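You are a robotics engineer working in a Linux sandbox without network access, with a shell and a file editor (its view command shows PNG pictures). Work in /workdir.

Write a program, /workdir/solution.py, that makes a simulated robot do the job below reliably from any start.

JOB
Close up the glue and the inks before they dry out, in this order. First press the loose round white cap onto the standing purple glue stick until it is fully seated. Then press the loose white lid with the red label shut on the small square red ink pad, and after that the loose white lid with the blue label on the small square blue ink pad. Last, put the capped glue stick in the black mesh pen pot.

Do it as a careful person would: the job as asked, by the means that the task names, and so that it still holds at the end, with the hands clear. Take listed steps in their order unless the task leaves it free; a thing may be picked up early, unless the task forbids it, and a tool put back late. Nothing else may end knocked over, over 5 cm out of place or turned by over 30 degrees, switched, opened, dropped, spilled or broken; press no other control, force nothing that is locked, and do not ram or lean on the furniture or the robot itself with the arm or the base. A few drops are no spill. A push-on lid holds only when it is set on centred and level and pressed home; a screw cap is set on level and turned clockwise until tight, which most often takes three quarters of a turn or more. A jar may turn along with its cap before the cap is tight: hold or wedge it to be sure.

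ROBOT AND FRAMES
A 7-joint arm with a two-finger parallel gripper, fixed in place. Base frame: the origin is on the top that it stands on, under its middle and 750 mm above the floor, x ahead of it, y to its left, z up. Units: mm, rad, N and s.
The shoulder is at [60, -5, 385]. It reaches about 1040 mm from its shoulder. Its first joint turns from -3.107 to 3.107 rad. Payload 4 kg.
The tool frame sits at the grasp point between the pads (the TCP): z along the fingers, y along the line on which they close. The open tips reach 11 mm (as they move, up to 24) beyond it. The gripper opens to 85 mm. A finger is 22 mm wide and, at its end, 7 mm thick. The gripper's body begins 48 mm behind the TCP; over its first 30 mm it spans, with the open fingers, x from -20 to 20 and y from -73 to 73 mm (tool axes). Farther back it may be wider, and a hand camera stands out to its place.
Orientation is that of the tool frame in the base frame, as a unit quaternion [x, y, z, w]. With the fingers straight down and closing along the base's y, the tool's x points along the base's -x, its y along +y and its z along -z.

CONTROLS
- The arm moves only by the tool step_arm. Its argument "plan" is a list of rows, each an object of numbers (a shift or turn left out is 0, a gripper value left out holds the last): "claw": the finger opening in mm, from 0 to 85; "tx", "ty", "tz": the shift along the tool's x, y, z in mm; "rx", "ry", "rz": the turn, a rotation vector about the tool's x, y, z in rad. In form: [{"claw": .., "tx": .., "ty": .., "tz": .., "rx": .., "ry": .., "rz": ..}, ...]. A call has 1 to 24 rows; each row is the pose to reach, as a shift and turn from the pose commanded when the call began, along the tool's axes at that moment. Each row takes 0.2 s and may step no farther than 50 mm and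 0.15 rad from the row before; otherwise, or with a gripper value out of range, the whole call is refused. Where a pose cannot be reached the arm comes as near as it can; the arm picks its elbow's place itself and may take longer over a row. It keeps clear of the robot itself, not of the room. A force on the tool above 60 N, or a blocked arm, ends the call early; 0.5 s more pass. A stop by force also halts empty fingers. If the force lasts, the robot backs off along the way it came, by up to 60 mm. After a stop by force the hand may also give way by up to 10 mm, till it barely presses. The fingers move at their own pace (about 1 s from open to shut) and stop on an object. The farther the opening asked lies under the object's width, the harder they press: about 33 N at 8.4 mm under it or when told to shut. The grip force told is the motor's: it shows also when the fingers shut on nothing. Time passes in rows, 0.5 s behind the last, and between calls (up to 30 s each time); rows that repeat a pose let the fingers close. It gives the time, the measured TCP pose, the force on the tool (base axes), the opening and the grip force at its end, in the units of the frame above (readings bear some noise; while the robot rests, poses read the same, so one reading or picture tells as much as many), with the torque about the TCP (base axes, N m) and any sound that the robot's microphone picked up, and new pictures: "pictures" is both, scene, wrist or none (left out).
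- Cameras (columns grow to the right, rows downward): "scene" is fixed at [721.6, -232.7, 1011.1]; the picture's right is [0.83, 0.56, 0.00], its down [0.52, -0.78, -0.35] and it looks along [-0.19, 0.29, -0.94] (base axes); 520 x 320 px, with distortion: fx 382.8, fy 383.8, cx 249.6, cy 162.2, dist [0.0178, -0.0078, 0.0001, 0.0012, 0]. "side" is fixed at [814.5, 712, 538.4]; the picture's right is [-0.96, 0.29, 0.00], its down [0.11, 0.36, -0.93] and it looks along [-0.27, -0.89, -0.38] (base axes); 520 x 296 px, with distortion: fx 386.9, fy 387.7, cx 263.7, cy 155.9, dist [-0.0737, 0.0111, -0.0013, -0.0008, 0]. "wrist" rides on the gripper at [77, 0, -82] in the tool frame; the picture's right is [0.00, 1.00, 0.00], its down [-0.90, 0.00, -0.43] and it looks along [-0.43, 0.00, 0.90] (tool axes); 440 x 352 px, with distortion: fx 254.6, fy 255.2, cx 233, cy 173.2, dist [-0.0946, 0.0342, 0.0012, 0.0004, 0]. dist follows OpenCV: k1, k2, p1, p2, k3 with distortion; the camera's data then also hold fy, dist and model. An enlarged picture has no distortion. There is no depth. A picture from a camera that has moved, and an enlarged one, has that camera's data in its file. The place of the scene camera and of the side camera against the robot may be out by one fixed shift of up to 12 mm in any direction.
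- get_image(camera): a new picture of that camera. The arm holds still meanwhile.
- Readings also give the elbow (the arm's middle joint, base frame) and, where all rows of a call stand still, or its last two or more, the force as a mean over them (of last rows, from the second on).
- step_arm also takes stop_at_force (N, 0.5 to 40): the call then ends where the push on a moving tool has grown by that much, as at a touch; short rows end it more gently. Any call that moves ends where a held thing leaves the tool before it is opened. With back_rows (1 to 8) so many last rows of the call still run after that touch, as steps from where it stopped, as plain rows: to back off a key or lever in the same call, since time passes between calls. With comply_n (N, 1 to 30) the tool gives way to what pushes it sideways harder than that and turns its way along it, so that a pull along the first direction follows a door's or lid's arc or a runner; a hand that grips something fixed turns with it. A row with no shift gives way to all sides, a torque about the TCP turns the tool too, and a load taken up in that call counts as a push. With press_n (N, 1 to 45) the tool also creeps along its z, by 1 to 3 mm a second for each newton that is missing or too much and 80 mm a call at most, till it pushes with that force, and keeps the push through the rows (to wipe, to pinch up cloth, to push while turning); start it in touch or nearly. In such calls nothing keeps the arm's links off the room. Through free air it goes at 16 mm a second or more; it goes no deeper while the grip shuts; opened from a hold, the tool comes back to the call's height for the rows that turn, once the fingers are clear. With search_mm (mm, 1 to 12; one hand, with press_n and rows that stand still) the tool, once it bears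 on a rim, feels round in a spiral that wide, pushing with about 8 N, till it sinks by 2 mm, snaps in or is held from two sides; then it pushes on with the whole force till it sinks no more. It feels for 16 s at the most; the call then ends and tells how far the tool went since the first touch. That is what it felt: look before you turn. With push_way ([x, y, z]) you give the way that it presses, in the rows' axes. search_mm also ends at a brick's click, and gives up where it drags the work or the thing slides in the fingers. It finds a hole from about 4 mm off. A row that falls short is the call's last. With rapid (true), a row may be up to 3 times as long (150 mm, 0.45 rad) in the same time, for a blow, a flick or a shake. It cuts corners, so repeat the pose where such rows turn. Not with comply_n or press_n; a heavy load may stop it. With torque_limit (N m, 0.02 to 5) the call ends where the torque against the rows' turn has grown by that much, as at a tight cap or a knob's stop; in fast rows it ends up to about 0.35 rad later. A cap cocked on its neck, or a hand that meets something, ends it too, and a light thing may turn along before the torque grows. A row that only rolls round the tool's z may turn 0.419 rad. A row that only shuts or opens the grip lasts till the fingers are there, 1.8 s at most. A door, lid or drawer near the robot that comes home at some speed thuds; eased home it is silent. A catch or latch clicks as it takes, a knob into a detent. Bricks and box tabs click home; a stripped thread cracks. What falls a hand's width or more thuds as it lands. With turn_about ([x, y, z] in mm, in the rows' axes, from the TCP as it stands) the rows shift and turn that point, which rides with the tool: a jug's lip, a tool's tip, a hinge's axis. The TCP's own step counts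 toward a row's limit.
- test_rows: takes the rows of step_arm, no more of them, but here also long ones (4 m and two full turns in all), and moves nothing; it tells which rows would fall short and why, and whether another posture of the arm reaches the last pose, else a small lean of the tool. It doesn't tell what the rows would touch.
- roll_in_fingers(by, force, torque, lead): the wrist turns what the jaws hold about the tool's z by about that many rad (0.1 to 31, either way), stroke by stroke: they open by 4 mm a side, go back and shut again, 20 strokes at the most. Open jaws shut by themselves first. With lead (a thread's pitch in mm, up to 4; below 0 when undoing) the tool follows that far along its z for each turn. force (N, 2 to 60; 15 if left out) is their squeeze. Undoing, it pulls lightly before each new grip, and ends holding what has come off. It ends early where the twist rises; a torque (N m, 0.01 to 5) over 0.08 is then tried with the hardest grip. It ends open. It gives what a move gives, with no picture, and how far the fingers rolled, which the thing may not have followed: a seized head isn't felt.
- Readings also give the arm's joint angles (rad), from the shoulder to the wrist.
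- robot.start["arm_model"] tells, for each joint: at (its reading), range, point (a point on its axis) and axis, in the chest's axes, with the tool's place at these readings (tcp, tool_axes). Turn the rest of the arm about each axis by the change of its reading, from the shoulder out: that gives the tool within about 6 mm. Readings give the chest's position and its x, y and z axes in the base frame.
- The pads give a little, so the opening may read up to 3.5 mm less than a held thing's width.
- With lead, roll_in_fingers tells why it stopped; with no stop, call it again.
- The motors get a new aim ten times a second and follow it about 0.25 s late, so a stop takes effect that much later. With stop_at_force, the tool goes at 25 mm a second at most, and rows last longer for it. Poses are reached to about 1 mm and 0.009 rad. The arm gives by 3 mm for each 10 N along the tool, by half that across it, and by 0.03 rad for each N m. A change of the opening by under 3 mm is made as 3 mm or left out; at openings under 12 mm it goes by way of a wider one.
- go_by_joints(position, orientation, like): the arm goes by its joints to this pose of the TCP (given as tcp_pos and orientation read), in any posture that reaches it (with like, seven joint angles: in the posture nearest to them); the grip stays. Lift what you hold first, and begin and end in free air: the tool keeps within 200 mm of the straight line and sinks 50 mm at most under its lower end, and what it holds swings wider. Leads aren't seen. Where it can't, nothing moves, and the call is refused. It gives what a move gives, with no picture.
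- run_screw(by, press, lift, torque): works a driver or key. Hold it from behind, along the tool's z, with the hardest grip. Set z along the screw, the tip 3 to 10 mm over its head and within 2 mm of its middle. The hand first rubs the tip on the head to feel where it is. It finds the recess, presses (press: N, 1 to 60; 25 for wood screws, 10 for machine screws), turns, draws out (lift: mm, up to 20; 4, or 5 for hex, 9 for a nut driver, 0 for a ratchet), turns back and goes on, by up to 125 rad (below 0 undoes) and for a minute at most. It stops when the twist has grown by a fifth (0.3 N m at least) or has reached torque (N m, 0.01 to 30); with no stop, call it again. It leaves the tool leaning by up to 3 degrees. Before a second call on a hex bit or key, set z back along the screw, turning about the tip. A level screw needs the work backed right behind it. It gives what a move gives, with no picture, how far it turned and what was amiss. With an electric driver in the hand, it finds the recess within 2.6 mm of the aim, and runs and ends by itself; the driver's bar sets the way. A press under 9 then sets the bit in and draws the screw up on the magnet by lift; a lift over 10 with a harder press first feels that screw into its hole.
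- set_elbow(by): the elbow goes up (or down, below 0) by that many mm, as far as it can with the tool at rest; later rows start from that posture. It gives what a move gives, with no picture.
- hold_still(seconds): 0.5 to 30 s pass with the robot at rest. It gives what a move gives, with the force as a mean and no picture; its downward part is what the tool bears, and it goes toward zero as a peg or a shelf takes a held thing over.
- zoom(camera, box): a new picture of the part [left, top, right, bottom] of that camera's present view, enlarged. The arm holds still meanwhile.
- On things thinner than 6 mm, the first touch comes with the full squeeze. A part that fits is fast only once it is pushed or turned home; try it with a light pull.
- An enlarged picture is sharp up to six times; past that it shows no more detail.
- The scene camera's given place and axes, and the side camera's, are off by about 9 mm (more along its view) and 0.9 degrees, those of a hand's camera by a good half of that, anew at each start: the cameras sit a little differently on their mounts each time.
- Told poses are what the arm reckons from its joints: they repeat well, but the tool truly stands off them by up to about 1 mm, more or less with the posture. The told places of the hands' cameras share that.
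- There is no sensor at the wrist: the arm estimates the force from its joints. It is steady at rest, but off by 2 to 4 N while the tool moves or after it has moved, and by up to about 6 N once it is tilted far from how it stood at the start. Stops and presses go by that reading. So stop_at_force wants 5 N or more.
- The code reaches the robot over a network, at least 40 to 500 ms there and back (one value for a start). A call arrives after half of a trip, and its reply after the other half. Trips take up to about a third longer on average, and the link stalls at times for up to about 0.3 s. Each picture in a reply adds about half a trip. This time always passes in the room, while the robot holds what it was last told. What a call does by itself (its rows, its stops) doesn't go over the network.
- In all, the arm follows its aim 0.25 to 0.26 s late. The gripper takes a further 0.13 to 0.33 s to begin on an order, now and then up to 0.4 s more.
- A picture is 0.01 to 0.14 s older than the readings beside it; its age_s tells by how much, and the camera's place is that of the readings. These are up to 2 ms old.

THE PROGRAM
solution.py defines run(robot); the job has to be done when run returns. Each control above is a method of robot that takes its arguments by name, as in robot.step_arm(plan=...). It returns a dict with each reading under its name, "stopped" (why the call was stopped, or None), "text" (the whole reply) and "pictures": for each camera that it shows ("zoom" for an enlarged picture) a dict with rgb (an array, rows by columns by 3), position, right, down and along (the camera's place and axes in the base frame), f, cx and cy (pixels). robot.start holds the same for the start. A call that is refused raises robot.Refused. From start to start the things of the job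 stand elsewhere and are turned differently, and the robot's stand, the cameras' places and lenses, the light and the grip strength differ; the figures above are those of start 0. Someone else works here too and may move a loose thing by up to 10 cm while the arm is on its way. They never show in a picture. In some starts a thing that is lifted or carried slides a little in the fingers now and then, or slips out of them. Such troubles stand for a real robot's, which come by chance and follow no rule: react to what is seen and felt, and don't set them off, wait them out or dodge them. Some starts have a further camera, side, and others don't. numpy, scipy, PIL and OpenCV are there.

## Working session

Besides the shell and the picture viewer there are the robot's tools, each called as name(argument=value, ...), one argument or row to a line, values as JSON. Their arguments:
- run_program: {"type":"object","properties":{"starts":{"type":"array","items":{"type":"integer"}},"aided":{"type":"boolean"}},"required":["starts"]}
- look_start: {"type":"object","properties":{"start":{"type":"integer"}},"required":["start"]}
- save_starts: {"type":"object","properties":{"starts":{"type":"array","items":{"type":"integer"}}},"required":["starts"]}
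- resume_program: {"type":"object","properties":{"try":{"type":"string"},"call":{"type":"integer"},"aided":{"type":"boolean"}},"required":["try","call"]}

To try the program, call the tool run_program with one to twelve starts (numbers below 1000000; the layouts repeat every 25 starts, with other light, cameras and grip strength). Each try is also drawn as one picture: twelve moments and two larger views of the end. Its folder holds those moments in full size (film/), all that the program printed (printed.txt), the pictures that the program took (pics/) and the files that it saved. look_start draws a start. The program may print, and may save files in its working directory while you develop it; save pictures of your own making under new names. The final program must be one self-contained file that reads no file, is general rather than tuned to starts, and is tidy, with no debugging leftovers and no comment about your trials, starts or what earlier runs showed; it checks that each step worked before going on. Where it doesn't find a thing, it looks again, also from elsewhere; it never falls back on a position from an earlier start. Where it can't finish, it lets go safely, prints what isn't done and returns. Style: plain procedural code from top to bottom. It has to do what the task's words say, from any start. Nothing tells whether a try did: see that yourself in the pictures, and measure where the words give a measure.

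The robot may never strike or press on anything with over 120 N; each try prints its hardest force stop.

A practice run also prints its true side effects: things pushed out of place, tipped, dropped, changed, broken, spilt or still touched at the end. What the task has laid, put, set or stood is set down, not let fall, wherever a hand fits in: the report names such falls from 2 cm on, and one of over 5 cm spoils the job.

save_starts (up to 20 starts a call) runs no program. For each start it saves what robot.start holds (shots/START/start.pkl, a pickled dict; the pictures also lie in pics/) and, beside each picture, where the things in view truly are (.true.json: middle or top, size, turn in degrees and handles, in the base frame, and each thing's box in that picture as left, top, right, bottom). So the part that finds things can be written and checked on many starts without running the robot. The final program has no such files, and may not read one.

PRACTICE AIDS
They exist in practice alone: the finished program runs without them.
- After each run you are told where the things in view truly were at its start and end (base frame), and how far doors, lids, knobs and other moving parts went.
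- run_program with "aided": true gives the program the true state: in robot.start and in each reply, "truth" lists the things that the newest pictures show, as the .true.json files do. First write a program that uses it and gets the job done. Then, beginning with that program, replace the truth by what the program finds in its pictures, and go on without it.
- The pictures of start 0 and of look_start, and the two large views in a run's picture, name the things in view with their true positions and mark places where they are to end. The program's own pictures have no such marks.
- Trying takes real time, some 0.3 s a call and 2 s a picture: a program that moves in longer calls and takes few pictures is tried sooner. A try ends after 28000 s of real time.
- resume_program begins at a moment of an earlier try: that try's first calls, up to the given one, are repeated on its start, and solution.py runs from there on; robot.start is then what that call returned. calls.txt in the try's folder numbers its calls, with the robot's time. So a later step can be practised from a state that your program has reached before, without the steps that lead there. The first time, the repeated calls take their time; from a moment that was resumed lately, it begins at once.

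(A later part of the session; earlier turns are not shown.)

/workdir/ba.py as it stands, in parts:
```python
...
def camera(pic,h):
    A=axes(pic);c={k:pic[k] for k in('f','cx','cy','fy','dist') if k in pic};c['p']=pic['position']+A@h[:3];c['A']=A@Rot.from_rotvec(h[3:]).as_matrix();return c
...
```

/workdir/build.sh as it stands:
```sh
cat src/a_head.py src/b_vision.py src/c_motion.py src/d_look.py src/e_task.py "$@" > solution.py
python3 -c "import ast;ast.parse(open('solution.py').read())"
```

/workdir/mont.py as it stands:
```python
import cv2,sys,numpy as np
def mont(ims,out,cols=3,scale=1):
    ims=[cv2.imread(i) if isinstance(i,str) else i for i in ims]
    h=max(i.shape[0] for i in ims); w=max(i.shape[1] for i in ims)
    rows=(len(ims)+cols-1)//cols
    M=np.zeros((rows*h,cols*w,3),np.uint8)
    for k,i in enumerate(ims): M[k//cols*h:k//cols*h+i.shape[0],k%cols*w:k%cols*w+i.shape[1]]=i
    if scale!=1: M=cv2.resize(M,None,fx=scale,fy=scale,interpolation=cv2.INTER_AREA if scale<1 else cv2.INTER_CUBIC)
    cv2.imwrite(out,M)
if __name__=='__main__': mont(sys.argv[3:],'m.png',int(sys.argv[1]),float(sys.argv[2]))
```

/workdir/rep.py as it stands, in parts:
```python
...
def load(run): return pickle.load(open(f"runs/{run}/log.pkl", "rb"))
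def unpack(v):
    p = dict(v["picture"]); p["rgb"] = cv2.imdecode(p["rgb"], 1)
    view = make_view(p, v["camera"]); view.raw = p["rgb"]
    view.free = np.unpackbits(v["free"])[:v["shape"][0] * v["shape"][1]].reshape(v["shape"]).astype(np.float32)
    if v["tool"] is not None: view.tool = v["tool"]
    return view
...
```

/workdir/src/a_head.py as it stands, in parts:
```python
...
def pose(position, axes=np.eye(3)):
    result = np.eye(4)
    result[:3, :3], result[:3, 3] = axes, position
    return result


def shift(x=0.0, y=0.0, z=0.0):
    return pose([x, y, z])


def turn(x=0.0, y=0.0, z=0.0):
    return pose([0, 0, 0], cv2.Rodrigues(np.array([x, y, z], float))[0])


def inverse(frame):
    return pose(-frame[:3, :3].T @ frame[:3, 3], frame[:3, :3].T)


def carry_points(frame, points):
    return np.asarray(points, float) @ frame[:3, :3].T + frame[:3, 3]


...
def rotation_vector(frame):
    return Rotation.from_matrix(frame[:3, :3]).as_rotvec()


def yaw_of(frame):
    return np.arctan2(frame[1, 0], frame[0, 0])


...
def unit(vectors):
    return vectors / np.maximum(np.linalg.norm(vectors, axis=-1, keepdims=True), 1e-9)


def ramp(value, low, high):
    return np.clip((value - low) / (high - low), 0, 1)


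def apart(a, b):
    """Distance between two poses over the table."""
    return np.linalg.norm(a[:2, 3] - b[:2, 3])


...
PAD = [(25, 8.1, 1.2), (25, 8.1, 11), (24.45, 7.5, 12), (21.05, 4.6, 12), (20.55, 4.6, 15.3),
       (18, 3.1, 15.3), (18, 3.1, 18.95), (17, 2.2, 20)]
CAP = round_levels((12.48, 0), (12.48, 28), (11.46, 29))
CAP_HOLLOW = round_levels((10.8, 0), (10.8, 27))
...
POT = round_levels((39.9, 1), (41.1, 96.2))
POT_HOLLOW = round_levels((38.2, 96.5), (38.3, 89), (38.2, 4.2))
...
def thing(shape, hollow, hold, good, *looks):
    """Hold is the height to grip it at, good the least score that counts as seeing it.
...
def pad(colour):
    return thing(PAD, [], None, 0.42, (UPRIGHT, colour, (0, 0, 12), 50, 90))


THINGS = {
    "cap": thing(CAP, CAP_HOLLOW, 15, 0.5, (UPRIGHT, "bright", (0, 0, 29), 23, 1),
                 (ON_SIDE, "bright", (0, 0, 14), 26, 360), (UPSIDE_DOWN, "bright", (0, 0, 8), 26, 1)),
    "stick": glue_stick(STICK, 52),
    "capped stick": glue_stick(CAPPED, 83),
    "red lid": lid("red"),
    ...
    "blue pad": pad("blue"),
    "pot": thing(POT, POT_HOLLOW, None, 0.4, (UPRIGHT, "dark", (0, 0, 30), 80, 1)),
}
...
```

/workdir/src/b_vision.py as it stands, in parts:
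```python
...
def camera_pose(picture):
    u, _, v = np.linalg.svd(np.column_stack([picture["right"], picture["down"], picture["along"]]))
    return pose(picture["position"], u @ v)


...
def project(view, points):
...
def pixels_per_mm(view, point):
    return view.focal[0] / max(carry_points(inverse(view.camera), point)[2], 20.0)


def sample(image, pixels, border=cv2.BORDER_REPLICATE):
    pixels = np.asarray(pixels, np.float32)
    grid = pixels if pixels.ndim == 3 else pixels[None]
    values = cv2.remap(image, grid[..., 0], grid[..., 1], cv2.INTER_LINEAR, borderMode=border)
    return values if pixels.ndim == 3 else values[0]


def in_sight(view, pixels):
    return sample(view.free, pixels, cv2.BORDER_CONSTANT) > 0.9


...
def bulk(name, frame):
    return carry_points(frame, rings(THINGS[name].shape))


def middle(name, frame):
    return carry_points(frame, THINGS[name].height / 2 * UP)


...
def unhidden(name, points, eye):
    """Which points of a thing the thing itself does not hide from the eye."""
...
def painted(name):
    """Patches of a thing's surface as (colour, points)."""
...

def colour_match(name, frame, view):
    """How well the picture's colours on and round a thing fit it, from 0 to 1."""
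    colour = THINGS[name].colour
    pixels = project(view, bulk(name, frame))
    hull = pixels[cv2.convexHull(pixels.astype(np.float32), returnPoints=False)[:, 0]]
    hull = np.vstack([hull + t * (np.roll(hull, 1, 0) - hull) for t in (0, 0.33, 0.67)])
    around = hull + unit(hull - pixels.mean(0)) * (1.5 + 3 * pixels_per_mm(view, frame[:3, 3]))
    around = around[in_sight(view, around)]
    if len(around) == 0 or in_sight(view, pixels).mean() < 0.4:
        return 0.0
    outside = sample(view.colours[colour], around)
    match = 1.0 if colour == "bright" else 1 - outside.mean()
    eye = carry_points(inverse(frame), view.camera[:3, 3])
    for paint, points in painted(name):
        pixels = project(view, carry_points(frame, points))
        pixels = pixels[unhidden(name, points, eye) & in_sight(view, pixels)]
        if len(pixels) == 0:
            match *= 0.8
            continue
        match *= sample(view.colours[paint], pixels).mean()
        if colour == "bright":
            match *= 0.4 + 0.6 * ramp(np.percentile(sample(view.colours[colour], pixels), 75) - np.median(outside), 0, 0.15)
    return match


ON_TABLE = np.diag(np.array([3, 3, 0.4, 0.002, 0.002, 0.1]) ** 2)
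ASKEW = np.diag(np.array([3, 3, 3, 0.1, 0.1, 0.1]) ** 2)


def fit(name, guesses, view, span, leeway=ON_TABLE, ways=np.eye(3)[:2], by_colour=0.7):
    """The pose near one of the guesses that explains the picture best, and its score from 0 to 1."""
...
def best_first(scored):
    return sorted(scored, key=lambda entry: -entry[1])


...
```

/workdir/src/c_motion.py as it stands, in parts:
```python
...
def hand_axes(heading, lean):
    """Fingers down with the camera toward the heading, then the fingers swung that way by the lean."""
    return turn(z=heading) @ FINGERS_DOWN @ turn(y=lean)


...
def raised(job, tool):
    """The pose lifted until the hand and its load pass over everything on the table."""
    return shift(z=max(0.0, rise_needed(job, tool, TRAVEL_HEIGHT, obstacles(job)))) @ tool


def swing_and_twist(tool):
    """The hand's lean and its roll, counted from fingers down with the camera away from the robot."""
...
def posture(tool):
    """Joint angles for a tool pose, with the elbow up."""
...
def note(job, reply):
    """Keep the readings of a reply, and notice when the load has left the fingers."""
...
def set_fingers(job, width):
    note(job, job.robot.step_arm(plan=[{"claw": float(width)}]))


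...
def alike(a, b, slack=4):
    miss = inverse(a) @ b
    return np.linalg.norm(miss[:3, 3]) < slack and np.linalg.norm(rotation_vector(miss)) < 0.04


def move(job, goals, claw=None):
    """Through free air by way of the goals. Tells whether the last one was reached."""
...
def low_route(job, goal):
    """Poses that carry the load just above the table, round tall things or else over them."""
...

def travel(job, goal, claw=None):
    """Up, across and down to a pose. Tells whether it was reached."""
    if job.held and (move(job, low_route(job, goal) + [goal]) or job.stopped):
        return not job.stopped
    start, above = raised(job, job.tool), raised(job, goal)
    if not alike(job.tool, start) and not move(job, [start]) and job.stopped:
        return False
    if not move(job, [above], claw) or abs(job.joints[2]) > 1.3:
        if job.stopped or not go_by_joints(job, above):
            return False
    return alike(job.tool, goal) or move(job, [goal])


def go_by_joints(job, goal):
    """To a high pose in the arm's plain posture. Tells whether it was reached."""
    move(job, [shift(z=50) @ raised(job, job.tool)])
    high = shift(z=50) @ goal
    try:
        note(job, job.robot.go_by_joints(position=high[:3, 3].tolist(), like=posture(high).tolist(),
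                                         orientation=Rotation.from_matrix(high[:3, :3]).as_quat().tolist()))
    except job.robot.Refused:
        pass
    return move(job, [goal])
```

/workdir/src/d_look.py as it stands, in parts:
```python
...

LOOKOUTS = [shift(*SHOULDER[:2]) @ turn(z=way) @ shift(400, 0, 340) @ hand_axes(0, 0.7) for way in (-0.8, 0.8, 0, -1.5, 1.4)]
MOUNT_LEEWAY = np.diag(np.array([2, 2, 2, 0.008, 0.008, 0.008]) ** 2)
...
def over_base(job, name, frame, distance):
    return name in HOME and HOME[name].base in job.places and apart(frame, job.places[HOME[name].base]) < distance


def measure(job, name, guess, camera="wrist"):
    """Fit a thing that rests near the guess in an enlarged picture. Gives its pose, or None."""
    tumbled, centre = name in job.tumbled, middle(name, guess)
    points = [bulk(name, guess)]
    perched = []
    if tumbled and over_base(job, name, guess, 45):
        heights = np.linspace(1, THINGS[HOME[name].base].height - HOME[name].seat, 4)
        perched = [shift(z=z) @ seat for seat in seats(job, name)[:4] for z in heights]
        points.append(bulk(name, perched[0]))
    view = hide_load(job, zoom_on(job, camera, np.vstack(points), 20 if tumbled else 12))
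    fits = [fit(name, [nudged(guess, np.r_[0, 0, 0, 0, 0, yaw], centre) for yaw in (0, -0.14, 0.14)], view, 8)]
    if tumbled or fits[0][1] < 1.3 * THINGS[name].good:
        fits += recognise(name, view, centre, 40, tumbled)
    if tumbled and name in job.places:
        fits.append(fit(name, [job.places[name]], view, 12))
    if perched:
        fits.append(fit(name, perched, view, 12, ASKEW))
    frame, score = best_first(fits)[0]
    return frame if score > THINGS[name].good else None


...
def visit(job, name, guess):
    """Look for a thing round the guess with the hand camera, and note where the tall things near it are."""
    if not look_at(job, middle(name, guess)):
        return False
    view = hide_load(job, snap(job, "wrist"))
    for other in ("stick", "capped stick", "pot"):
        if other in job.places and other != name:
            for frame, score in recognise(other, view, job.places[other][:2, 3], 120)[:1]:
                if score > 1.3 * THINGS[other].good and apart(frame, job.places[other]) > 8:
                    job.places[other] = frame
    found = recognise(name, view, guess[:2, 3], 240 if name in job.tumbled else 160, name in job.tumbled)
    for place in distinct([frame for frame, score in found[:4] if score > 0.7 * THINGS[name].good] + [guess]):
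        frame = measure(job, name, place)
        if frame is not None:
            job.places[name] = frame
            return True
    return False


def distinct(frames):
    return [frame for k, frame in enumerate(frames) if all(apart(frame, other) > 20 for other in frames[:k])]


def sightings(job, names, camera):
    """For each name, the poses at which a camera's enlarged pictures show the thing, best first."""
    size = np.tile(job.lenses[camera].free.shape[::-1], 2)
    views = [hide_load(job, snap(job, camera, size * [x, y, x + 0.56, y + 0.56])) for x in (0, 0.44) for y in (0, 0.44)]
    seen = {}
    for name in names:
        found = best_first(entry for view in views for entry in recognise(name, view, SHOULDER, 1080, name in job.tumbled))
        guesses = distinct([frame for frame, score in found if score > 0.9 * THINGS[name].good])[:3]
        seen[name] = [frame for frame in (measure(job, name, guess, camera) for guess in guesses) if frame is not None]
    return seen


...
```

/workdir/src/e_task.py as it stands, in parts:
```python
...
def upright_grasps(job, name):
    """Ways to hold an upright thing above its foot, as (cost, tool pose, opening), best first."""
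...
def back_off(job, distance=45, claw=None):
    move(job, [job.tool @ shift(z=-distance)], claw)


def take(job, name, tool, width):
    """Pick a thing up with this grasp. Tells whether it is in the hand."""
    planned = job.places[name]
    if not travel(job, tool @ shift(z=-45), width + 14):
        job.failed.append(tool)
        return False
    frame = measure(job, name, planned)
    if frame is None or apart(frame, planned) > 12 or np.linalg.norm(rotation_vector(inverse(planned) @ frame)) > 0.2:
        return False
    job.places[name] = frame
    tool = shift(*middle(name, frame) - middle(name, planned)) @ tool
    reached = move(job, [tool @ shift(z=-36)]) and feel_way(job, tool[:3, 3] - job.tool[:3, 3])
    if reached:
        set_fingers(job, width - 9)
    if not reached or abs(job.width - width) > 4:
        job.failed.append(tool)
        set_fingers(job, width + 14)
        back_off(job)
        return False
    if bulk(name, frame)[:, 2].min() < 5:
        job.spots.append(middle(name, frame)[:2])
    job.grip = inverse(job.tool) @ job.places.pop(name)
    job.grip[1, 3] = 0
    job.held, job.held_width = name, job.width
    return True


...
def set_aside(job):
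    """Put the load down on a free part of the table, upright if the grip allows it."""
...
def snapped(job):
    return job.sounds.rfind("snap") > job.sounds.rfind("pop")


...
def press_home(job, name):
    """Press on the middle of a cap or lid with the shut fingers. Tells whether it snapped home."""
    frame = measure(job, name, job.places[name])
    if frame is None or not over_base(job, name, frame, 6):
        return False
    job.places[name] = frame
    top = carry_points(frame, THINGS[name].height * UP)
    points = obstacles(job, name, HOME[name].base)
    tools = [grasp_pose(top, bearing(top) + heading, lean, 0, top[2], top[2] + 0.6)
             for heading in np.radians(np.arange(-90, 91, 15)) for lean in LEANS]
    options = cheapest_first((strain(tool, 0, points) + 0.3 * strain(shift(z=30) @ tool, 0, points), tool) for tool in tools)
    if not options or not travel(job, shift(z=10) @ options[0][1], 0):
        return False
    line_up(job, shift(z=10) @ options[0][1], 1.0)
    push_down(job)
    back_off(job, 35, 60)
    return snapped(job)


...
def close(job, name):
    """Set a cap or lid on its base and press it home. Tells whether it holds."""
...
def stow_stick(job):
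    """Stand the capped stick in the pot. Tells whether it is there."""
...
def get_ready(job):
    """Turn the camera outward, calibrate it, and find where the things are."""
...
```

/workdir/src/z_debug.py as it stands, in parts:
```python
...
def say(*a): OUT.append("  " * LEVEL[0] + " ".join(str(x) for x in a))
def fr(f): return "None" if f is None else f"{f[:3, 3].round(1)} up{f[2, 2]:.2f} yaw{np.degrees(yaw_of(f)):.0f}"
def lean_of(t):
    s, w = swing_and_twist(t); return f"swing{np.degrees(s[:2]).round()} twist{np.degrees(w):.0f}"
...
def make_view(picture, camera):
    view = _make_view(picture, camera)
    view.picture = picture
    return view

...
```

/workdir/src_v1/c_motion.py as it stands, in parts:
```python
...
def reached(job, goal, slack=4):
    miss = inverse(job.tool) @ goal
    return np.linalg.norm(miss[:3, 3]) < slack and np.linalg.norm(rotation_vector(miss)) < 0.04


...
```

View /workdir/m.png

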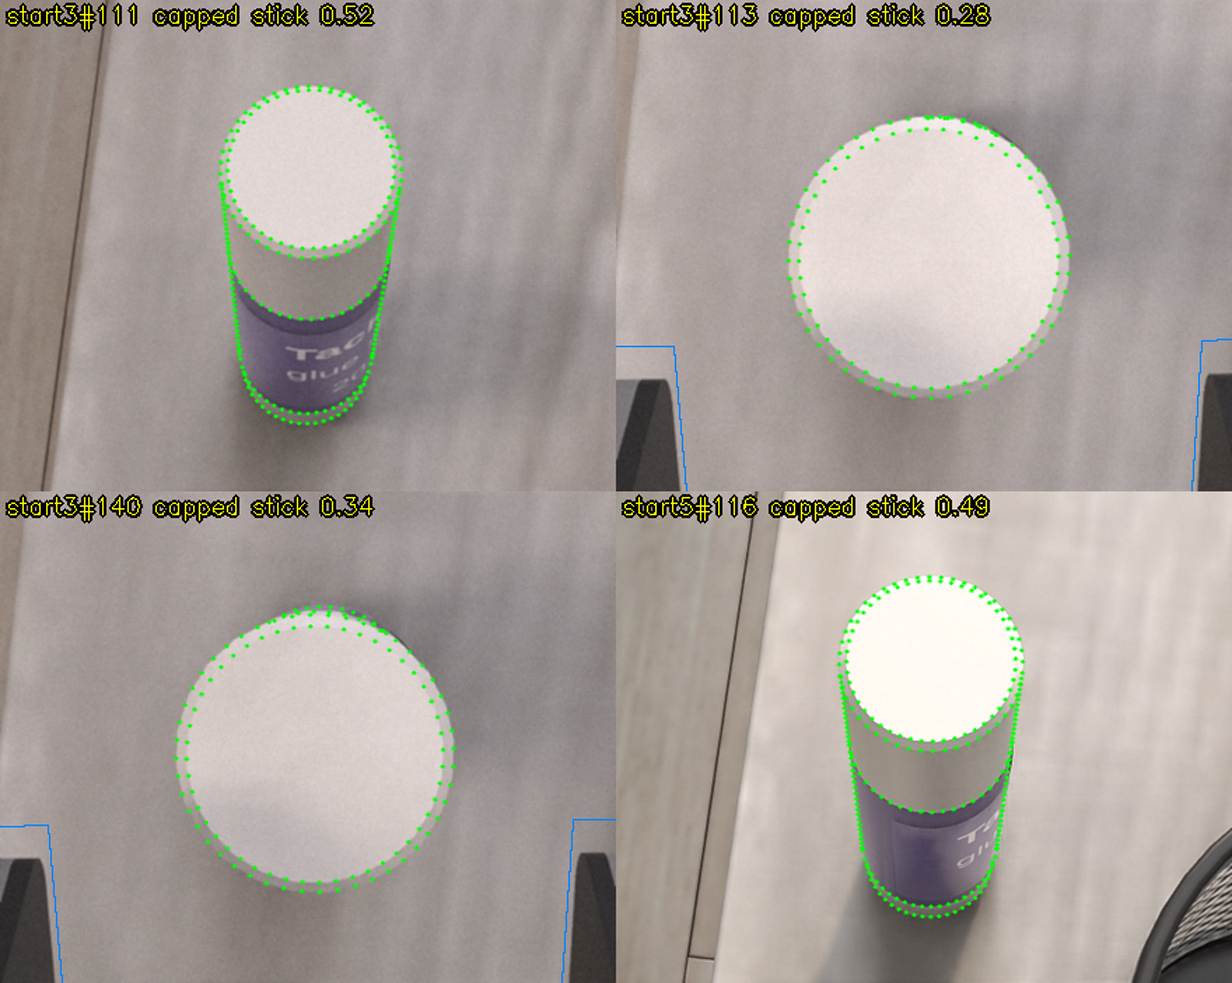

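```bash
cd /workdir && python3 - <<'EOF'
p='src/b_vision.py'; s=open(p).read()
old=s[s.index('def colour_match('):s.index('ON_TABLE =')]
new='''def colour_match(name, frame, view):
    """How well the picture's colours on and round a thing fit it, from 0 to 1."""
    colour, scale = THINGS[name].colour, pixels_per_mm(view, middle(name, frame))
    pixels = project(view, bulk(name, frame))
    hull = pixels[cv2.convexHull(pixels.astype(np.float32), returnPoints=False)[:, 0]]
    around = np.vstack([hull + t * (np.roll(hull, 1, 0) - hull) for t in (0, 0.33, 0.67)])
    around += unit(around - pixels.mean(0)) * (1.5 + 3 * scale)
    around = around[in_sight(view, around)]
    if len(around) == 0 or in_sight(view, pixels).mean() < 0.4:
        return 0.0
    outside = sample(view.colours[colour], around)
    match = 1.0 if colour == "bright" else 1 - outside.mean()
    eye = carry_points(inverse(frame), view.camera[:3, 3])
    normals = unit(np.roll(hull, 1, 0) - hull)[:, ::-1] * [-1, 1]
    for paint, points in painted(name):
        pixels = project(view, carry_points(frame, points))
        off_the_rim = np.abs(pixels @ normals.T - (hull * normals).sum(1)).min(1) > 1.5 * scale
        pixels = pixels[unhidden(name, points, eye) & in_sight(view, pixels) & off_the_rim]
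        if len(pixels) < 4:
            match *= 0.8
            continue
        match *= sample(view.colours[paint], pixels).mean()
        if colour == "bright":
            match *= 0.4 + 0.6 * ramp(np.percentile(sample(view.colours[colour], pixels), 75) - np.median(outside), 0, 0.15)
    return match


'''
s=s.replace(old,new); open(p,'w').write(s)
EOF
cat > ev1.py <<'EOF'
from rep import *
import glob, collections
res = collections.defaultdict(list)
for d in sorted(glob.glob("runs/01[458]_*")):
    run = d[5:]
    for k, e in enumerate(load(run)):
        if e["kind"] != "fit" or e["kw"] or e["view"]["tool"] is None or len(e["args"]) > 1 or e["args"][0] != 8: continue
        v = unpack(e["view"]); f, s = fit(e["name"], e["guesses"], v, *e["args"])
        res[e["name"]].append((s, colour_match(e["name"], f, v), e["result"][1], f"{run}:{k}"))
for n, r in res.items():
    r.sort(); print(n, len(r), "median %.2f" % r[len(r)//2][0], " | ".join(f"{a:.2f} c{b:.2f} was{c:.2f} {t}" for a, b, c, t in r[:3]))
EOF
python3 ev1.py
```

```text
pot 37 median 0.60 0.50 c0.57 was0.46 018_start8:153 | 0.50 c0.60 was0.45 014_start6:43 | 0.53 c0.69 was0.47 015_start11:46
stick 43 median 0.75 0.64 c0.76 was0.54 015_start5:67 | 0.64 c0.96 was0.57 018_start3:75 | 0.64 c0.96 was0.57 018_start3:77
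blue lid 44 median 0.89 0.67 c0.79 was0.67 015_start5:110 | 0.75 c0.80 was0.74 018_start3:105 | 0.78 c0.79 was0.78 018_start13:102
red pad 34 median 0.72 0.50 c1.00 was0.50 018_start7:85 | 0.54 c1.00 was0.53 018_start8:132 | 0.61 c1.00 was0.61 014_start6:93
red lid 48 median 0.88 0.73 c0.78 was0.72 015_start5:97 | 0.74 c0.79 was0.74 018_start3:93 | 0.78 c0.79 was0.78 018_start13:90
cap 48 median 0.89 0.69 c1.00 was0.69 018_start3:81 | 0.77 c1.00 was0.77 015_start5:72 | 0.81 c1.00 was0.81 014_start6:83
blue pad 34 median 0.69 0.50 c1.00 was0.48 018_start7:98 | 0.55 c1.00 was0.54 018_start14:51 | 0.55 c1.00 was0.54 015_start14:51
capped stick 32 median 0.77 0.60 c0.66 was0.49 018_start3:156 | 0.61 c0.62 was0.55 018_start13:110 | 0.62 c0.68 was0.51 018_start3:147
```

```bash
cd /workdir && grep -n "off_the_rim" src/b_vision.py && grep -n "def push_down" src/e_task.py && ls runs | tail -12 && python3 rep.py 3 0.95 018_start7:85,98 018_start8:132,153 018_start14:51 018_start3:75,81 018_start8:85,97
```

```text
253:        off_the_rim = np.abs(pixels @ normals.T - (hull * normals).sum(1)).min(1) > 1.5 * scale
254:        pixels = pixels[unhidden(name, points, eye) & in_sight(view, pixels) & off_the_rim]
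270:def push_down(job):
015_start11
015_start14
015_start2
015_start5
016_start2
017_start2
018_start13
018_start14
018_start27
018_start3
018_start7
018_start8
```

View /workdir/m.png

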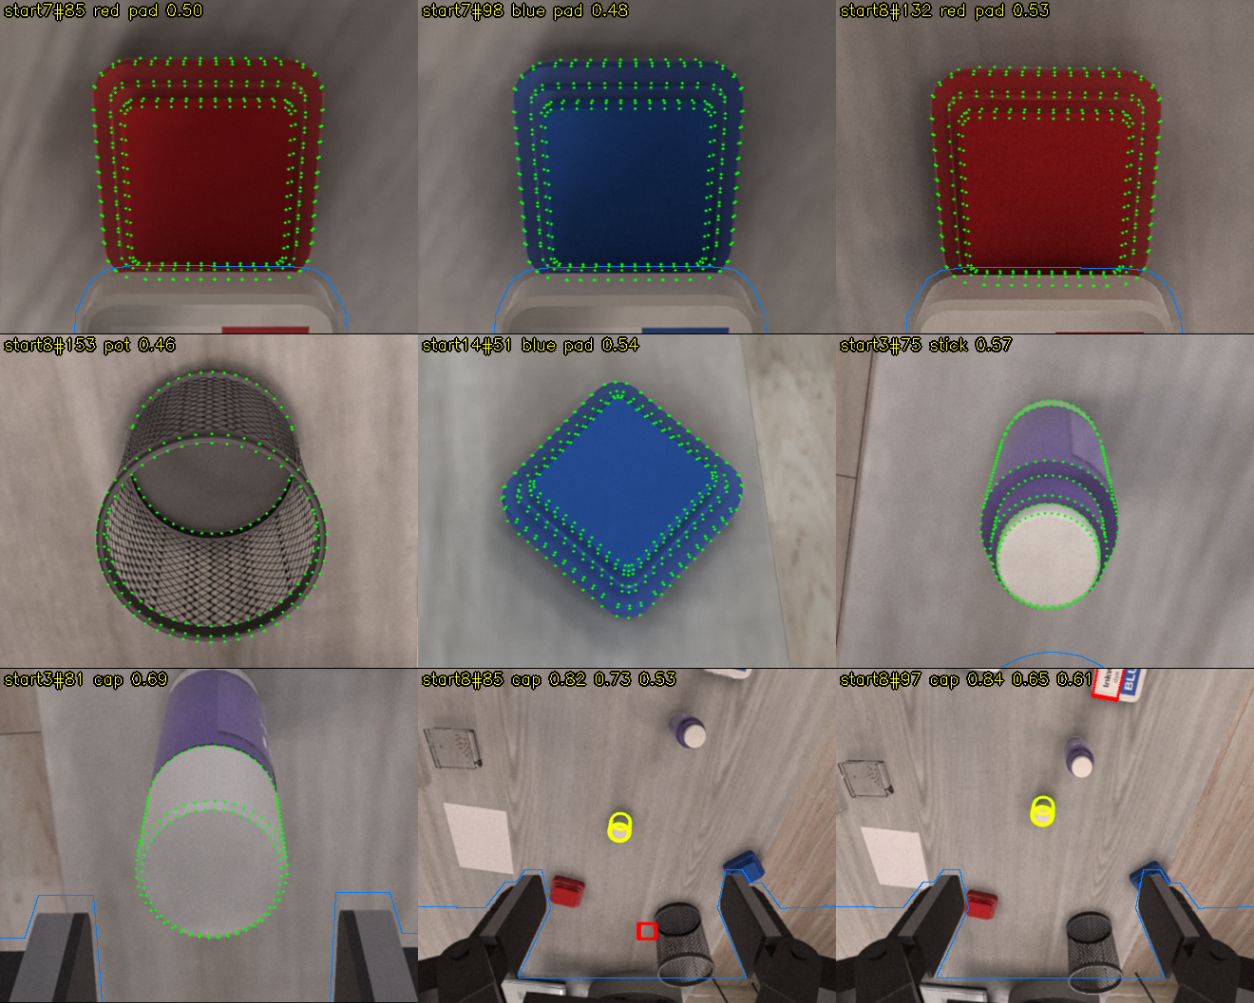

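```bash
cd /workdir && python3 - <<'EOF'
import glob,re,numpy as np
for d in sorted(glob.glob("runs/018_*")):
    J=[]
    for l in open(d+"/joints.txt"):
        m=re.findall(r"\[([^\]]*)\]",l)
        if len(m)>=4: J.append([float(x) for x in m[2].split()]+[float(x) for x in m[3].split()])
    J=np.array(J)
    print(d, "max|j3| %.2f max|j5| %.2f max|j7| %.2f min j2 %.2f min j6 %.2f"%(abs(J[:,2]).max(),abs(J[:,4]).max(),abs(J[:,6]).max(),J[:,1].min(),J[:,5].min()))
    print("   j3:", " ".join("%.1f"%x for x in J[::5,2]))
    print("   j5:", " ".join("%.1f"%x for x in J[::5,4]))
    print("   j7:", " ".join("%.1f"%x for x in J[::5,6]))
EOF
head -16 runs/018_start8/joints.txt | cut -c1-170
```

```text
runs/018_start13 max|j3| 0.89 max|j5| 1.28 max|j7| 1.54 min j2 0.29 min j6 -0.79
   j3: 0.7 0.7 0.4 0.8 0.7 0.7 0.5 0.8 0.9 0.7 0.7 -0.1 0.8 0.8 0.6 0.7 0.2 0.1 0.1
   j5: -0.2 -0.6 -0.5 -0.8 -0.7 -0.7 -0.8 -0.9 -0.8 -0.8 -0.7 -1.3 -1.0 -0.8 -0.8 -0.7 -0.8 -0.2 -0.2
   j7: 0.5 0.3 1.4 0.5 0.6 0.6 1.3 -0.2 -0.2 0.4 0.3 1.3 0.0 -0.0 0.6 0.5 -0.2 0.1 0.1
runs/018_start14 max|j3| 1.02 max|j5| 2.62 max|j7| 2.91 min j2 0.38 min j6 -1.03
   j3: 0.6 0.7 0.7 0.5 0.5 0.5 0.5 0.9 0.6 0.8 0.8 0.8 0.6 0.1 0.1 -0.5 -0.5 -0.9 -1.0 -1.0
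   j5: -0.3 -0.7 -0.7 -0.7 -0.8 -0.7 -0.6 -1.1 -1.4 -0.8 -0.9 -0.8 -2.4 -2.4 -2.4 -2.4 -2.4 -2.6 -2.5 -2.6
   j7: 0.2 0.2 0.4 0.5 0.5 0.6 0.6 0.2 1.1 0.3 0.4 0.3 1.9 1.7 1.6 2.9 2.9 2.6 2.5 2.6
runs/018_start27 max|j3| 0.64 max|j5| 0.83 max|j7| 0.96 min j2 0.18 min j6 -0.33
   j3: 0.5 0.3 0.4 0.3 0.2 0.2 0.1 0.1 0.0 0.2 0.2 0.2 0.2 -0.2 0.1 0.1 0.1 0.0 0.0
   j5: -0.2 -0.8 -0.4 -0.5 -0.4 -0.4 -0.6 -0.5 -0.5 -0.5 -0.5 -0.5 -0.2 -0.1 -0.2 -0.2 -0.1 -0.0 0.0
   j7: 0.6 0.7 0.3 0.3 0.4 0.4 0.3 0.4 0.5 0.3 0.3 0.4 0.1 0.9 0.1 0.1 0.1 0.0 0.1
runs/018_start3 max|j3| 1.09 max|j5| 2.04 max|j7| 2.28 min j2 0.34 min j6 -0.11
   j3: 0.6 0.8 0.9 0.8 0.8 0.8 0.9 0.8 0.8 0.7 0.5 0.6 0.5 0.5 0.7 0.6 0.7 0.6 0.7 0.7 0.6 0.6 0.7 0.8
   j5: -0.2 -0.6 -1.0 -0.8 -0.8 -0.8 -0.8 -0.8 -0.8 -1.0 -1.1 -1.0 -1.1 -1.0 -1.0 -0.8 -0.7 -0.8 -1.2 -1.3 -1.6 -1.7 -1.6 -1.6
   j7: 0.6 0.6 0.8 0.3 0.5 0.5 0.1 0.3 0.3 1.5 1.1 1.0 1.0 1.0 1.0 0.7 0.6 0.7 0.9 0.9 1.4 1.5 1.4 1.4
runs/018_start7 max|j3| 0.51 max|j5| 0.54 max|j7| 1.04 min j2 0.21 min j6 0.29
   j3: -0.5 -0.3 0.0 -0.4 -0.4 -0.3 -0.2 -0.3 -0.2 -0.2 -0.2 -0.2 -0.2 -0.2 -0.1 -0.2 -0.2 -0.2
   j5: 0.3 0.3 -0.0 0.5 0.5 0.5 0.2 0.4 0.2 0.3 0.2 0.2 0.4 0.3 0.3 0.1 0.1 0.1
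   j7: -0.2 -0.1 -1.0 -0.4 -0.4 -0.4 -0.2 0.1 -0.1 -0.2 -0.1 -0.0 -0.1 -0.3 -0.3 -0.1 -0.1 -0.1
runs/018_start8 max|j3| 2.13 max|j5| 1.67 max|j7| 2.20 min j2 0.07 min j6 -0.21
   j3: -1.0 -0.9 -1.0 -0.7 -1.0 -0.8 -0.8 -0.8 -0.8 -0.8 -0.8 -0.8 -0.8 -0.8 -1.1 0.3 -0.4 -0.5 -0.7 -0.7 -0.3 -0.8 -0.5 -1.2 -1.2 -1.2
   j5: 0.5 0.8 0.7 1.2 0.8 0.9 1.1 0.9 0.9 0.8 0.8 0.9 0.8 0.8 0.8 1.2 1.2 1.6 1.3 0.8 1.1 0.9 1.2 0.5 0.5 0.5
   j7: -0.8 -0.3 -0.5 -1.1 -0.6 -0.8 -0.6 -0.7 -0.7 -0.8 -0.6 -0.6 -0.6 -0.7 -0.8 -2.0 -1.9 -1.6 -1.2 -0.5 -1.5 -0.8 -1.1 -0.6 -0.7 -0.6
0 [540.3 -57.8 347.2] swing[-0.  0.] twist22 [-0.67  0.65 -0.97  1.43  0.54  1.34 -0.83] | [-0.12  0.46  0.    1.45  0.    1.23 -0.38] 
15 [283.1 -51.2 243.9] swing[ 0. -5.] twist1 [-1.2   0.39 -1.21  2.3   0.47  0.84 -0.58] | [-0.23  0.15  0.    2.33 -0.01  0.75 -0.  ] 
19 [ 405.7 -126.5  206.4] swing[-0. -5.] twist1 [-0.96  0.69 -0.92  1.95  0.65  0.94 -0.65] | [-0.35  0.48  0.    1.97  0.    0.78 -0.01] 
23 [665.   -4.3 202.3] swing[-0. -6.] twist1 [-0.32  1.1  -0.85  0.98  0.73  1.42 -0.39] | [-0.01  0.95  0.    1.    0.    1.28 -0.01] 
27 [314.6 158.5 202.7] swing[-1. -4.] twist0 [-0.2   0.66 -1.1   2.17  0.77  0.89 -0.85] | [ 0.57  0.38  0.    2.2   0.02  0.64 -0.03] 
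31 [674.5 143.6 199.5] swing[ 0. -5.] twist0 [-0.04  1.17 -0.88  0.83  0.76  1.49 -0.34] | [ 0.23  1.03  0.    0.85 -0.    1.36 -0.  ] 
35 [444.2  95.2 209.1] swing[ 0. -5.] twist1 [-0.39  0.78 -1.01  1.85  0.72  1.05 -0.71] | [ 0.24  0.53  0.    1.87 -0.01  0.83 -0.01] 
38 [ 339.8 -287.8  340.4] swing[ 0. 40.] twist-0 [-2.45  0.07 -1.63  2.39  0.57  0.07 -0.52] | [-0.81 -0.03  0.    2.42 -0.19  0.06  0.2 ] 
39 [ 339.1 -287.5  390.5] swing[ 0. 40.] twist-0 [-2.8   0.24 -2.13  2.28  0.74  0.36 -0.68] | [-0.8  -0.14  0.    2.3  -0.02  0.28  0.02] 
40 [ 339.1 -286.9  339.7] swing[ 0. 40.] twist-0 [-2.47  0.07 -1.66  2.4   0.64  0.06 -0.59] | [-0.8  -0.03  0.    2.42 -0.07  0.05  0.07] 
43 [586.   28.7 240.5] swing[-0. -5.] twist0 [-0.41  0.93 -0.96  1.33  0.72  1.34 -0.52] | [ 0.06  0.72  0.    1.35  0.    1.16 -0.01] 
49 [609.6  48.9 238.1] swing[ 1. -5.] twist0 [-0.34  0.98 -0.95  1.22  0.72  1.38 -0.48] | [ 0.08  0.78  0.    1.24 -0.01  1.21  0.  ] 
53 [467.3 111.  209.7] swing[-1. -5.] twist0 [-0.34  0.83 -1.03  1.77  0.77  1.11 -0.71] | [ 0.27  0.56  0.    1.79  0.01  0.86 -0.02] 
57 [440.2 100.4 132.7] swing[ 0. -0.] twist0 [-0.33  0.87 -0.9   2.    0.99  0.8  -0.92] | [ 0.26  0.64  0.    2.02 -0.    0.48 -0.  ] 
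57 [439.2  99.9  76.4] swing[ 0. -0.] twist-0 [-0.25  0.96 -0.76  2.03  1.15  0.66 -1.03] | [ 0.26  0.78  0.    2.05 -0.01  0.32  0.01] 
58 [440.2  99.9  67.5] swing[0. 0.] twist0 [-0.25  0.98 -0.74  2.03  1.18  0.65 -1.06] | [ 0.26  0.8   0.    2.05 -0.01  0.29  0.01] 
```

```bash
cd /workdir && tail -32 runs/018_start14/joints.txt | cut -c1-170 | head -24; tail -3 runs/018_start14/calls.txt; cat > src/x_exp.py <<'EOF'

np.set_printoptions(suppress=True, linewidth=200, precision=2)
def run(robot):
    job = SimpleNamespace(robot=robot, places={}, held=None, sounds="")
    note(job, robot.hold_still(seconds=0.5))
    def show(tag): print(tag, job.tool[:3, 3], np.array(job.joints), job.stopped)
    def gbj(high):
        try:
            note(job, job.robot.go_by_joints(position=high[:3, 3].tolist(), like=posture(high).tolist(),
                                         orientation=Rotation.from_matrix(high[:3, :3]).as_quat().tolist()))
            show("gbj ok"); return True
        except robot.Refused as e:
            print("refused", e)
    show("start")
    move(job, [shift(z=100) @ job.tool]); show("up")
    move(job, [shift(560, 0, 260) @ hand_axes(0, 0)]); show("mid")
    r = robot.set_elbow(by=200); note(job, r); show("elbow"); print(r["text"][:300])
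    if not gbj(job.tool):
        for lean in (0.3, 0.6, 0.9):
            move(job, [shift(560, 0, 260) @ hand_axes(0, lean)]); show("lean")
            if gbj(job.tool): break
EOF
sh build.sh src/x_exp.py
```

```text
138 [908.  -85.3  40.8] swing[-30.  34.] twist42 [ 0.14  1.54  0.13  0.48 -2.39 -0.79  1.69] | [ 0.11  1.55  0.    0.47  0.9   0.82 -1.49] blue lid
138 [908.4 -84.6  40.7] swing[-30.  34.] twist42 [ 0.14  1.55  0.13  0.47 -2.39 -0.79  1.69] | [ 0.11  1.55  0.    0.47  0.9   0.82 -1.49] blue lid
139 [909.5 -84.6  35.6] swing[-30.  34.] twist42 [ 0.13  1.56  0.12  0.45 -2.38 -0.8   1.68] | [ 0.11  1.56  0.    0.45  0.91  0.82 -1.49] blue lid
140 [909.  -84.4  35.7] swing[-30.  34.] twist42 [ 0.13  1.56  0.12  0.46 -2.38 -0.8   1.68] | [ 0.11  1.56  0.    0.45  0.9   0.82 -1.49] blue lid
141 [886.  -61.6  65.4] swing[-31.  33.] twist44 [ 0.2   1.42  0.19  0.71 -2.38 -0.72  1.58] | [ 0.15  1.42  0.    0.7   0.99  0.78 -1.64] 
144 [887.  -61.2 141. ] swing[-31.  33.] twist44 [ 0.19  1.29  0.13  0.75 -2.37 -0.79  1.65] | [ 0.15  1.29  0.    0.74  0.92  0.83 -1.54] 
144 [908.7 -89.4 142.9] swing[ 0. 30.] twist-0 [-0.23  1.31 -0.5   0.62 -2.51 -0.77  2.91] | [-0.11  1.26  0.    0.63 -0.    0.72  0.  ] 
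144 [910.2 -90.2  59.5] swing[ 0. 30.] twist-0 [-0.23  1.44 -0.51  0.59 -2.46 -0.67  2.88] | [-0.11  1.39  0.    0.61 -0.    0.61  0.01] 
146 [912.  -90.7  50.7] swing[-0. 30.] twist-0 [-0.23  1.46 -0.51  0.58 -2.45 -0.66  2.88] | [-0.11  1.41  0.    0.6   0.    0.6   0.  ] 
147 [913.1 -91.   50.5] swing[ 0. 31.] twist-0 [-0.23  1.46 -0.51  0.58 -2.45 -0.66  2.88] | [-0.11  1.42  0.    0.59 -0.    0.6   0.  ] 
148 [913.1 -90.9  50.4] swing[ 0. 31.] twist-0 [-0.23  1.46 -0.51  0.59 -2.44 -0.65  2.87] | [-0.11  1.41  0.    0.6  -0.    0.59  0.  ] 
149 [913.  -90.9  50.4] swing[ 0. 31.] twist-0 [-0.23  1.46 -0.5   0.6  -2.44 -0.64  2.87] | [-0.11  1.41  0.    0.61 -0.    0.58  0.  ] 
150 [913.1 -91.   50.3] swing[ 0. 31.] twist-0 [-0.23  1.46 -0.5   0.6  -2.44 -0.64  2.86] | [-0.11  1.41  0.    0.61 -0.    0.58  0.  ] 
151 [913.1 -91.   50.2] swing[ 0. 31.] twist-0 [-0.23  1.45 -0.5   0.61 -2.43 -0.63  2.86] | [-0.11  1.41  0.    0.62 -0.    0.56  0.01] 
152 [913.1 -91.   50.1] swing[ 0. 31.] twist-0 [-0.23  1.45 -0.5   0.62 -2.43 -0.62  2.85] | [-0.11  1.41  0.    0.63 -0.01  0.56  0.01] 
153 [912.8 -91.   49.2] swing[ 0. 31.] twist-0 [-0.23  1.45 -0.5   0.62 -2.43 -0.62  2.85] | [-0.11  1.41  0.    0.63 -0.    0.56  0.  ] 
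154 [912.9 -91.   49.1] swing[-0. 32.] twist-0 [-0.23  1.45 -0.5   0.62 -2.42 -0.61  2.84] | [-0.11  1.4   0.    0.64  0.    0.55 -0.  ] 
155 [911.1 -91.1  60.5] swing[-0. 30.] twist-0 [-0.23  1.45 -0.54  0.58 -2.42 -0.69  2.88] | [-0.11  1.4   0.    0.59  0.    0.63  0.  ] 
155 [892.6 -89.3  89.9] swing[-0. 30.] twist-0 [-0.25  1.33 -0.49  0.75 -2.43 -0.64  2.81] | [-0.11  1.29  0.    0.76  0.01  0.57 -0.  ] 
159 [892.9 -89.2 142.8] swing[-0. 30.] twist-0 [-0.27  1.26 -0.53  0.75 -2.43 -0.72  2.83] | [-0.11  1.21  0.    0.76  0.    0.65  0.  ] 
159 [347.4 118.7 232.3] swing[-0. -5.] twist0 [-0.31  0.51 -0.95  2.1  -2.62 -0.88  2.57] | [ 0.39  0.33  0.    2.12  0.    0.77 -0.01] 
163 [355.7 235.  235.2] swing[ 0. -5.] twist-0 [ 0.04  0.66 -0.96  1.88 -2.55 -1.03  2.56] | [ 0.67  0.45  0.    1.91 -0.    0.88  0.01] 
167 [339.4 227.3 143.8] swing[ 0. -0.] twist0 [ 0.15  0.73 -0.76  2.11 -2.28 -0.65  2.3 ] | [ 0.68  0.58  0.    2.13 -0.    0.44  0.  ] 
168 [339.  225.9 135.6] swing[0. 0.] twist-0 [ 0.16  0.74 -0.73  2.13 -2.24 -0.61  2.27] | [ 0.68  0.59  0.    2.15 -0.    0.4   0.  ] 
171 205.7 s step_arm
172 205.8 s zoom
173 206.6 s step_arm
```

resume_program(
  try="018_start14",
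  call=172,
)

```text
start 14: the program ran to its end; ended at 223 s after 5 calls; force stops 0; side effects: none; picture: runs/019_start14/film.png
truly, at the start (base frame, mm): purple glue stick middle [340.0, 227.0, 44.0], turned 166.0 degrees; red ink pad middle [712.0, 170.0, 10.0], turned 13.0 degrees; blue ink pad middle [914.0, -90.0, 10.0], turned 42.0 degrees; pen pot middle [331.0, 113.0, 49.0], turned -40.0 degrees; brown ink pad lid middle [538.0, 522.0, 18.0], turned 33.0 degrees; kraft card offcut middle [240.0, 425.0, 0.0], its own corners [[200.0, 431.0, 0.0], [255.0, 388.0, 0.0], [280.0, 419.0, 0.0], [225.0, 462.0, 0.0]], 100% lying open; brown ink pad middle [538.0, 522.0, 10.0], turned 33.0 degrees; white card scrap middle [589.0, 283.0, 0.0], its own corners [[535.0, 241.0, 0.0], [643.0, 241.0, 0.0], [644.0, 325.0, 0.0], [536.0, 325.0, 0.0]], 100% lying open; woof word stamp middle [165.0, 265.0, 10.0], turned 180.0 degrees; red marker middle [425.0, 623.0, 6.0], turned 93.0 degrees; stamping platform lid middle [160.0, 245.0, 14.0], turned to -0.3 degrees (shut 0.0, open 180.0); gift box roof middle [240.0, 651.0, 69.0], turned to -0.0 degrees (shut 0.0, open 200.0); stamping platform middle [160.0, 249.0, 9.0], turned 0.0 degrees; red marker cap middle [483.0, 628.0, 7.0], turned 93.0 degrees; gold ink pad lid middle [628.0, 556.0, 18.0], turned -21.0 degrees; dog stamp middle [701.0, 372.0, 19.0], turned 0.0 degrees
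truly, at the end (base frame, mm): purple glue stick middle [331.0, 112.0, 48.0], turned 158.0 degrees; red ink pad middle [712.0, 170.0, 10.0], turned 13.0 degrees; blue ink pad middle [916.0, -91.0, 10.0], turned 42.0 degrees; pen pot middle [331.0, 113.0, 49.0], turned -40.0 degrees; purple glue stick cap middle [331.0, 112.0, 87.0], turned 5.0 degrees; red ink pad lid middle [712.0, 170.0, 18.0], turned 13.0 degrees; white card scrap middle [589.0, 283.0, 0.0], its own corners [[535.0, 241.0, 0.0], [643.0, 241.0, 0.0], [644.0, 325.0, 0.0], [536.0, 325.0, 0.0]], 100% lying open; small acrylic block middle [720.0, 286.0, 12.0], turned 5.0 degrees; blue ink pad lid middle [916.0, -91.0, 18.0], turned -48.0 degrees
truly, parts that move: stamping platform lid turns from 0 (shut) to 180 (open) degrees: -0.3 at the start, -0.3 to -0.3 on the way, -0.3 at the end; gift box roof turns from 0 (shut) to 200 (open) degrees: -0 at the start, -0 to -0 on the way, -0 at the end; stamp case lid turns from 0 (shut) to 178 (open) degrees: -0 at the start, -0 to -0 on the way, -0 at the end
start [347.9 116.7 233.8] [-0.33  0.52 -0.97  2.09 -2.62 -0.9   2.57] None
up [347.5 116.7 334.5] [-0.61  0.5  -1.41  1.92 -2.65 -1.26  2.56] None
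mid [560.8  -0.3 258.2] [-0.56  0.84 -1.03  1.51 -2.4  -1.23  2.55] None
elbow [560.1   0.8 259.2] [-0.24  0.63 -0.39  1.53 -2.88 -1.04  2.92] None
time_s: 212.0
tcp_pos: [560.1, 0.8, 259.2]
orientation: [1.0, -0.001, -0.001, 0.0]
contact_force: [-1.3, -1.9, 0.9]
wrist_torque: [0.29, -0.05, -0.04]
grip_width: 85.1
grasp_force: 0.2
joint angles: [-0.237, 0.628, -0.389, 1.527, -2.88, -1.04, 2.923]
elbow: [297.0, -63.1, 727.0]
out of reach, approa
gbj ok [560.2   0.6 259.5] [ 0.01  0.59  0.02  1.54 -0.02  1.01  0.02] None
```

```bash
cd /workdir && python3 - <<'EOF'
p='src/c_motion.py'; s=open(p).read()
old=s[s.index('def travel(job'):s.index('def go_by_joints(job')]
new='''def travel(job, goal, claw=None):
    """Up, across and down to a pose. Tells whether it was reached."""
    if job.held and (move(job, low_route(job, goal) + [goal]) or job.stopped):
        return not job.stopped
    start, above = raised(job, job.tool), raised(job, goal)
    if not alike(job.tool, start) and not move(job, [start]) and job.stopped:
        return False
    arrived = move(job, [above], claw)
    if job.stopped:
        return False
    if abs(job.joints[2]) > 0.4:
        note(job, job.robot.set_elbow(by=200))
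    if (not arrived or np.abs(job.joints - posture(above)).max() > 1.9) and not go_by_joints(job, above):
        return False
    return alike(job.tool, goal) or move(job, [goal], claw)


'''
s=s.replace(old,new); open(p,'w').write(s)

p='src/d_look.py'; s=open(p).read()
s=s.replace("shift(400, 0, 340) @ hand_axes(0, 0.7)","shift(460, 0, 320) @ hand_axes(0, 0.6)")
s=s.replace('''def measure(job, name, guess, camera="wrist"):
    """Fit a thing that rests near the guess in an enlarged picture. Gives its pose, or None."""
''','''def inspect(job, name, guess, camera):
    """Fit a thing that rests near the guess in an enlarged picture. Gives its pose and score."""
''')
s=s.replace('''    frame, score = best_first(fits)[0]
    return frame if score > THINGS[name].good else None
''','''    return best_first(fits)[0]


def measure(job, name, *guesses, camera="wrist"):
    """The exact pose of a thing that is at one of the guesses, or None if it is at none."""
    frame, score = best_first(inspect(job, name, guess, camera) for guess in guesses)[0]
    return frame if score > THINGS[name].good else None
''')
old=s[s.index("    for place in distinct([frame for frame, score in found[:4]"):s.index("def distinct(")]
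new='''    likely = [frame for frame, score in found[:5] if score > max(0.7 * THINGS[name].good, found[0][1] - 0.2)]
    frame = measure(job, name, *distinct(likely + [guess]))
    if frame is not None:
        job.places[name] = frame
    return frame is not None


'''
s=s.replace(old,new)
s=s.replace("measure(job, name, guess, camera) for guess in guesses) if frame","measure(job, name, guess, camera=camera) for guess in guesses) if frame")
open(p,'w').write(s)

p='src/a_head.py'; s=open(p).read()
s=s.replace('return thing(PAD, [], None, 0.42,','return thing(PAD, [], None, 0.38,')
s=s.replace('thing(CAP, CAP_HOLLOW, 15, 0.5,','thing(CAP, CAP_HOLLOW, 15, 0.52,')
s=s.replace('thing(POT, POT_HOLLOW, None, 0.4,','thing(POT, POT_HOLLOW, None, 0.37,')
open(p,'w').write(s)

p='src/e_task.py'; s=open(p).read()
s=s.replace('''    if not travel(job, tool @ shift(z=-45), width + 14):
        job.failed.append(tool)
        return False
    frame = measure(job, name, planned)
    if frame is None or apart(frame, planned) > 12 or np.linalg.norm(rotation_vector(inverse(planned) @ frame)) > 0.2:
        return False
''','''    frame = measure(job, name, planned) if travel(job, tool @ shift(z=-45), width + 14) else None
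    if frame is None or not same_pose(name, frame, planned):
        job.failed.append(tool)
        return False
''')
s=s.replace('''def take(job, name, tool, width):''','''def same_pose(name, a, b):
    """Whether the outlines of a thing in two poses lie within a few mm of each other."""
    return cdist(bulk(name, a), bulk(name, b)).min(1).max() < 6


def take(job, name, tool, width):''')
s=s.replace('''    back_off(job, 35, 60)
    return snapped(job)
''','''    back_off(job, 45, 60)
    frame = measure(job, name, frame)
    if frame is None or not over_base(job, name, frame, 12):
        return False
    job.places[name] = frame
    return snapped(job)
''')
old=s[s.index('def run(robot):'):]
new='''def do_job(job, to_do):
    """Work through the steps in their order, and strike each one off when it has worked."""
    get_ready(job)
    if not close(job, "cap"):
        return
    to_do.pop(0)
    job.places["capped stick"] = shift(*job.places.pop("cap")[:2, 3])
    del job.places["stick"]
    for name in ("red lid", "blue lid"):
        if not close(job, name):
            return
        to_do.pop(0)
    if stow_stick(job):
        to_do.pop(0)


def run(robot):
    pictures = robot.start["pictures"]
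    job = SimpleNamespace(robot=robot, places={}, spots=[], failed=[], tumbled=set(), held=None, sounds="")
    note(job, robot.start)
    job.lenses = {camera: make_view(pictures[camera], camera_pose(pictures[camera]))
                  for camera in ("scene", "side", "wrist") if camera in pictures}
    job.mount = job.told_mount = inverse(job.tool) @ camera_pose(pictures["wrist"])
    to_do = ["cap the glue stick", "shut the red ink pad", "shut the blue ink pad", "put the glue stick in the pot"]
    try:
        do_job(job, to_do)
    except robot.Refused as refusal:
        print(f"The robot refused a call: {refusal}")
    set_aside(job)
    move(job, [raised(job, job.tool)])
    print("Not done: " + "; ".join(to_do) + "." if to_do else "The job is done.")
'''
s=s.replace(old,new); open(p,'w').write(s)
EOF
cat > src/y_trouble.py <<'EOF'

# ---- development: drop things on purpose
TROUBLE = {"cap": [(0, 70, 45)], "red lid": [(-25, 85, 75)], "capped stick": [(0, 40, 125)]}
_carry_home = carry_home
def carry_home(job, name):
    if not TROUBLE.get(name):
        return _carry_home(job, name)
    lean0, lean1, z = TROUBLE[name].pop(0)
    def off(o):
        s, w = swing_and_twist(o[1]); return abs(np.degrees(s[1]) - lean0) / 10 + abs(s[0]) * 5 + abs(w) + (o[2] > 60) * 9
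    _, tool, width = min(upright_grasps(job, name), key=off)
    if not take(job, name, tool, width):
        return False
    move(job, [shift(z=150 - job.tool[2, 3]) @ job.tool])
    turned = job.tool @ turn(y=np.radians(lean1 - lean0))
    move(job, [turned, shift(z=z - turned[2, 3]) @ turned])
    say("DROP", fr(job.tool), lean_of(job.tool))
    set_fingers(job, 85)
    move(job, [shift(z=160 - job.tool[2, 3]) @ job.tool])
    held = job.held; job.width = 0; job.tool = shift(z=z - job.tool[2, 3]) @ job.tool
    frame = job.tool @ job.grip
    job.places[held] = shift(*middle(held, frame)[:2]) @ turn(z=yaw_of(frame)); job.tumbled.add(held); job.held = None
    note(job, job.robot.hold_still(seconds=0.5))
    return False
EOF
sh build.sh src/z_debug.py src/y_trouble.py
```

```text
(no output)
```

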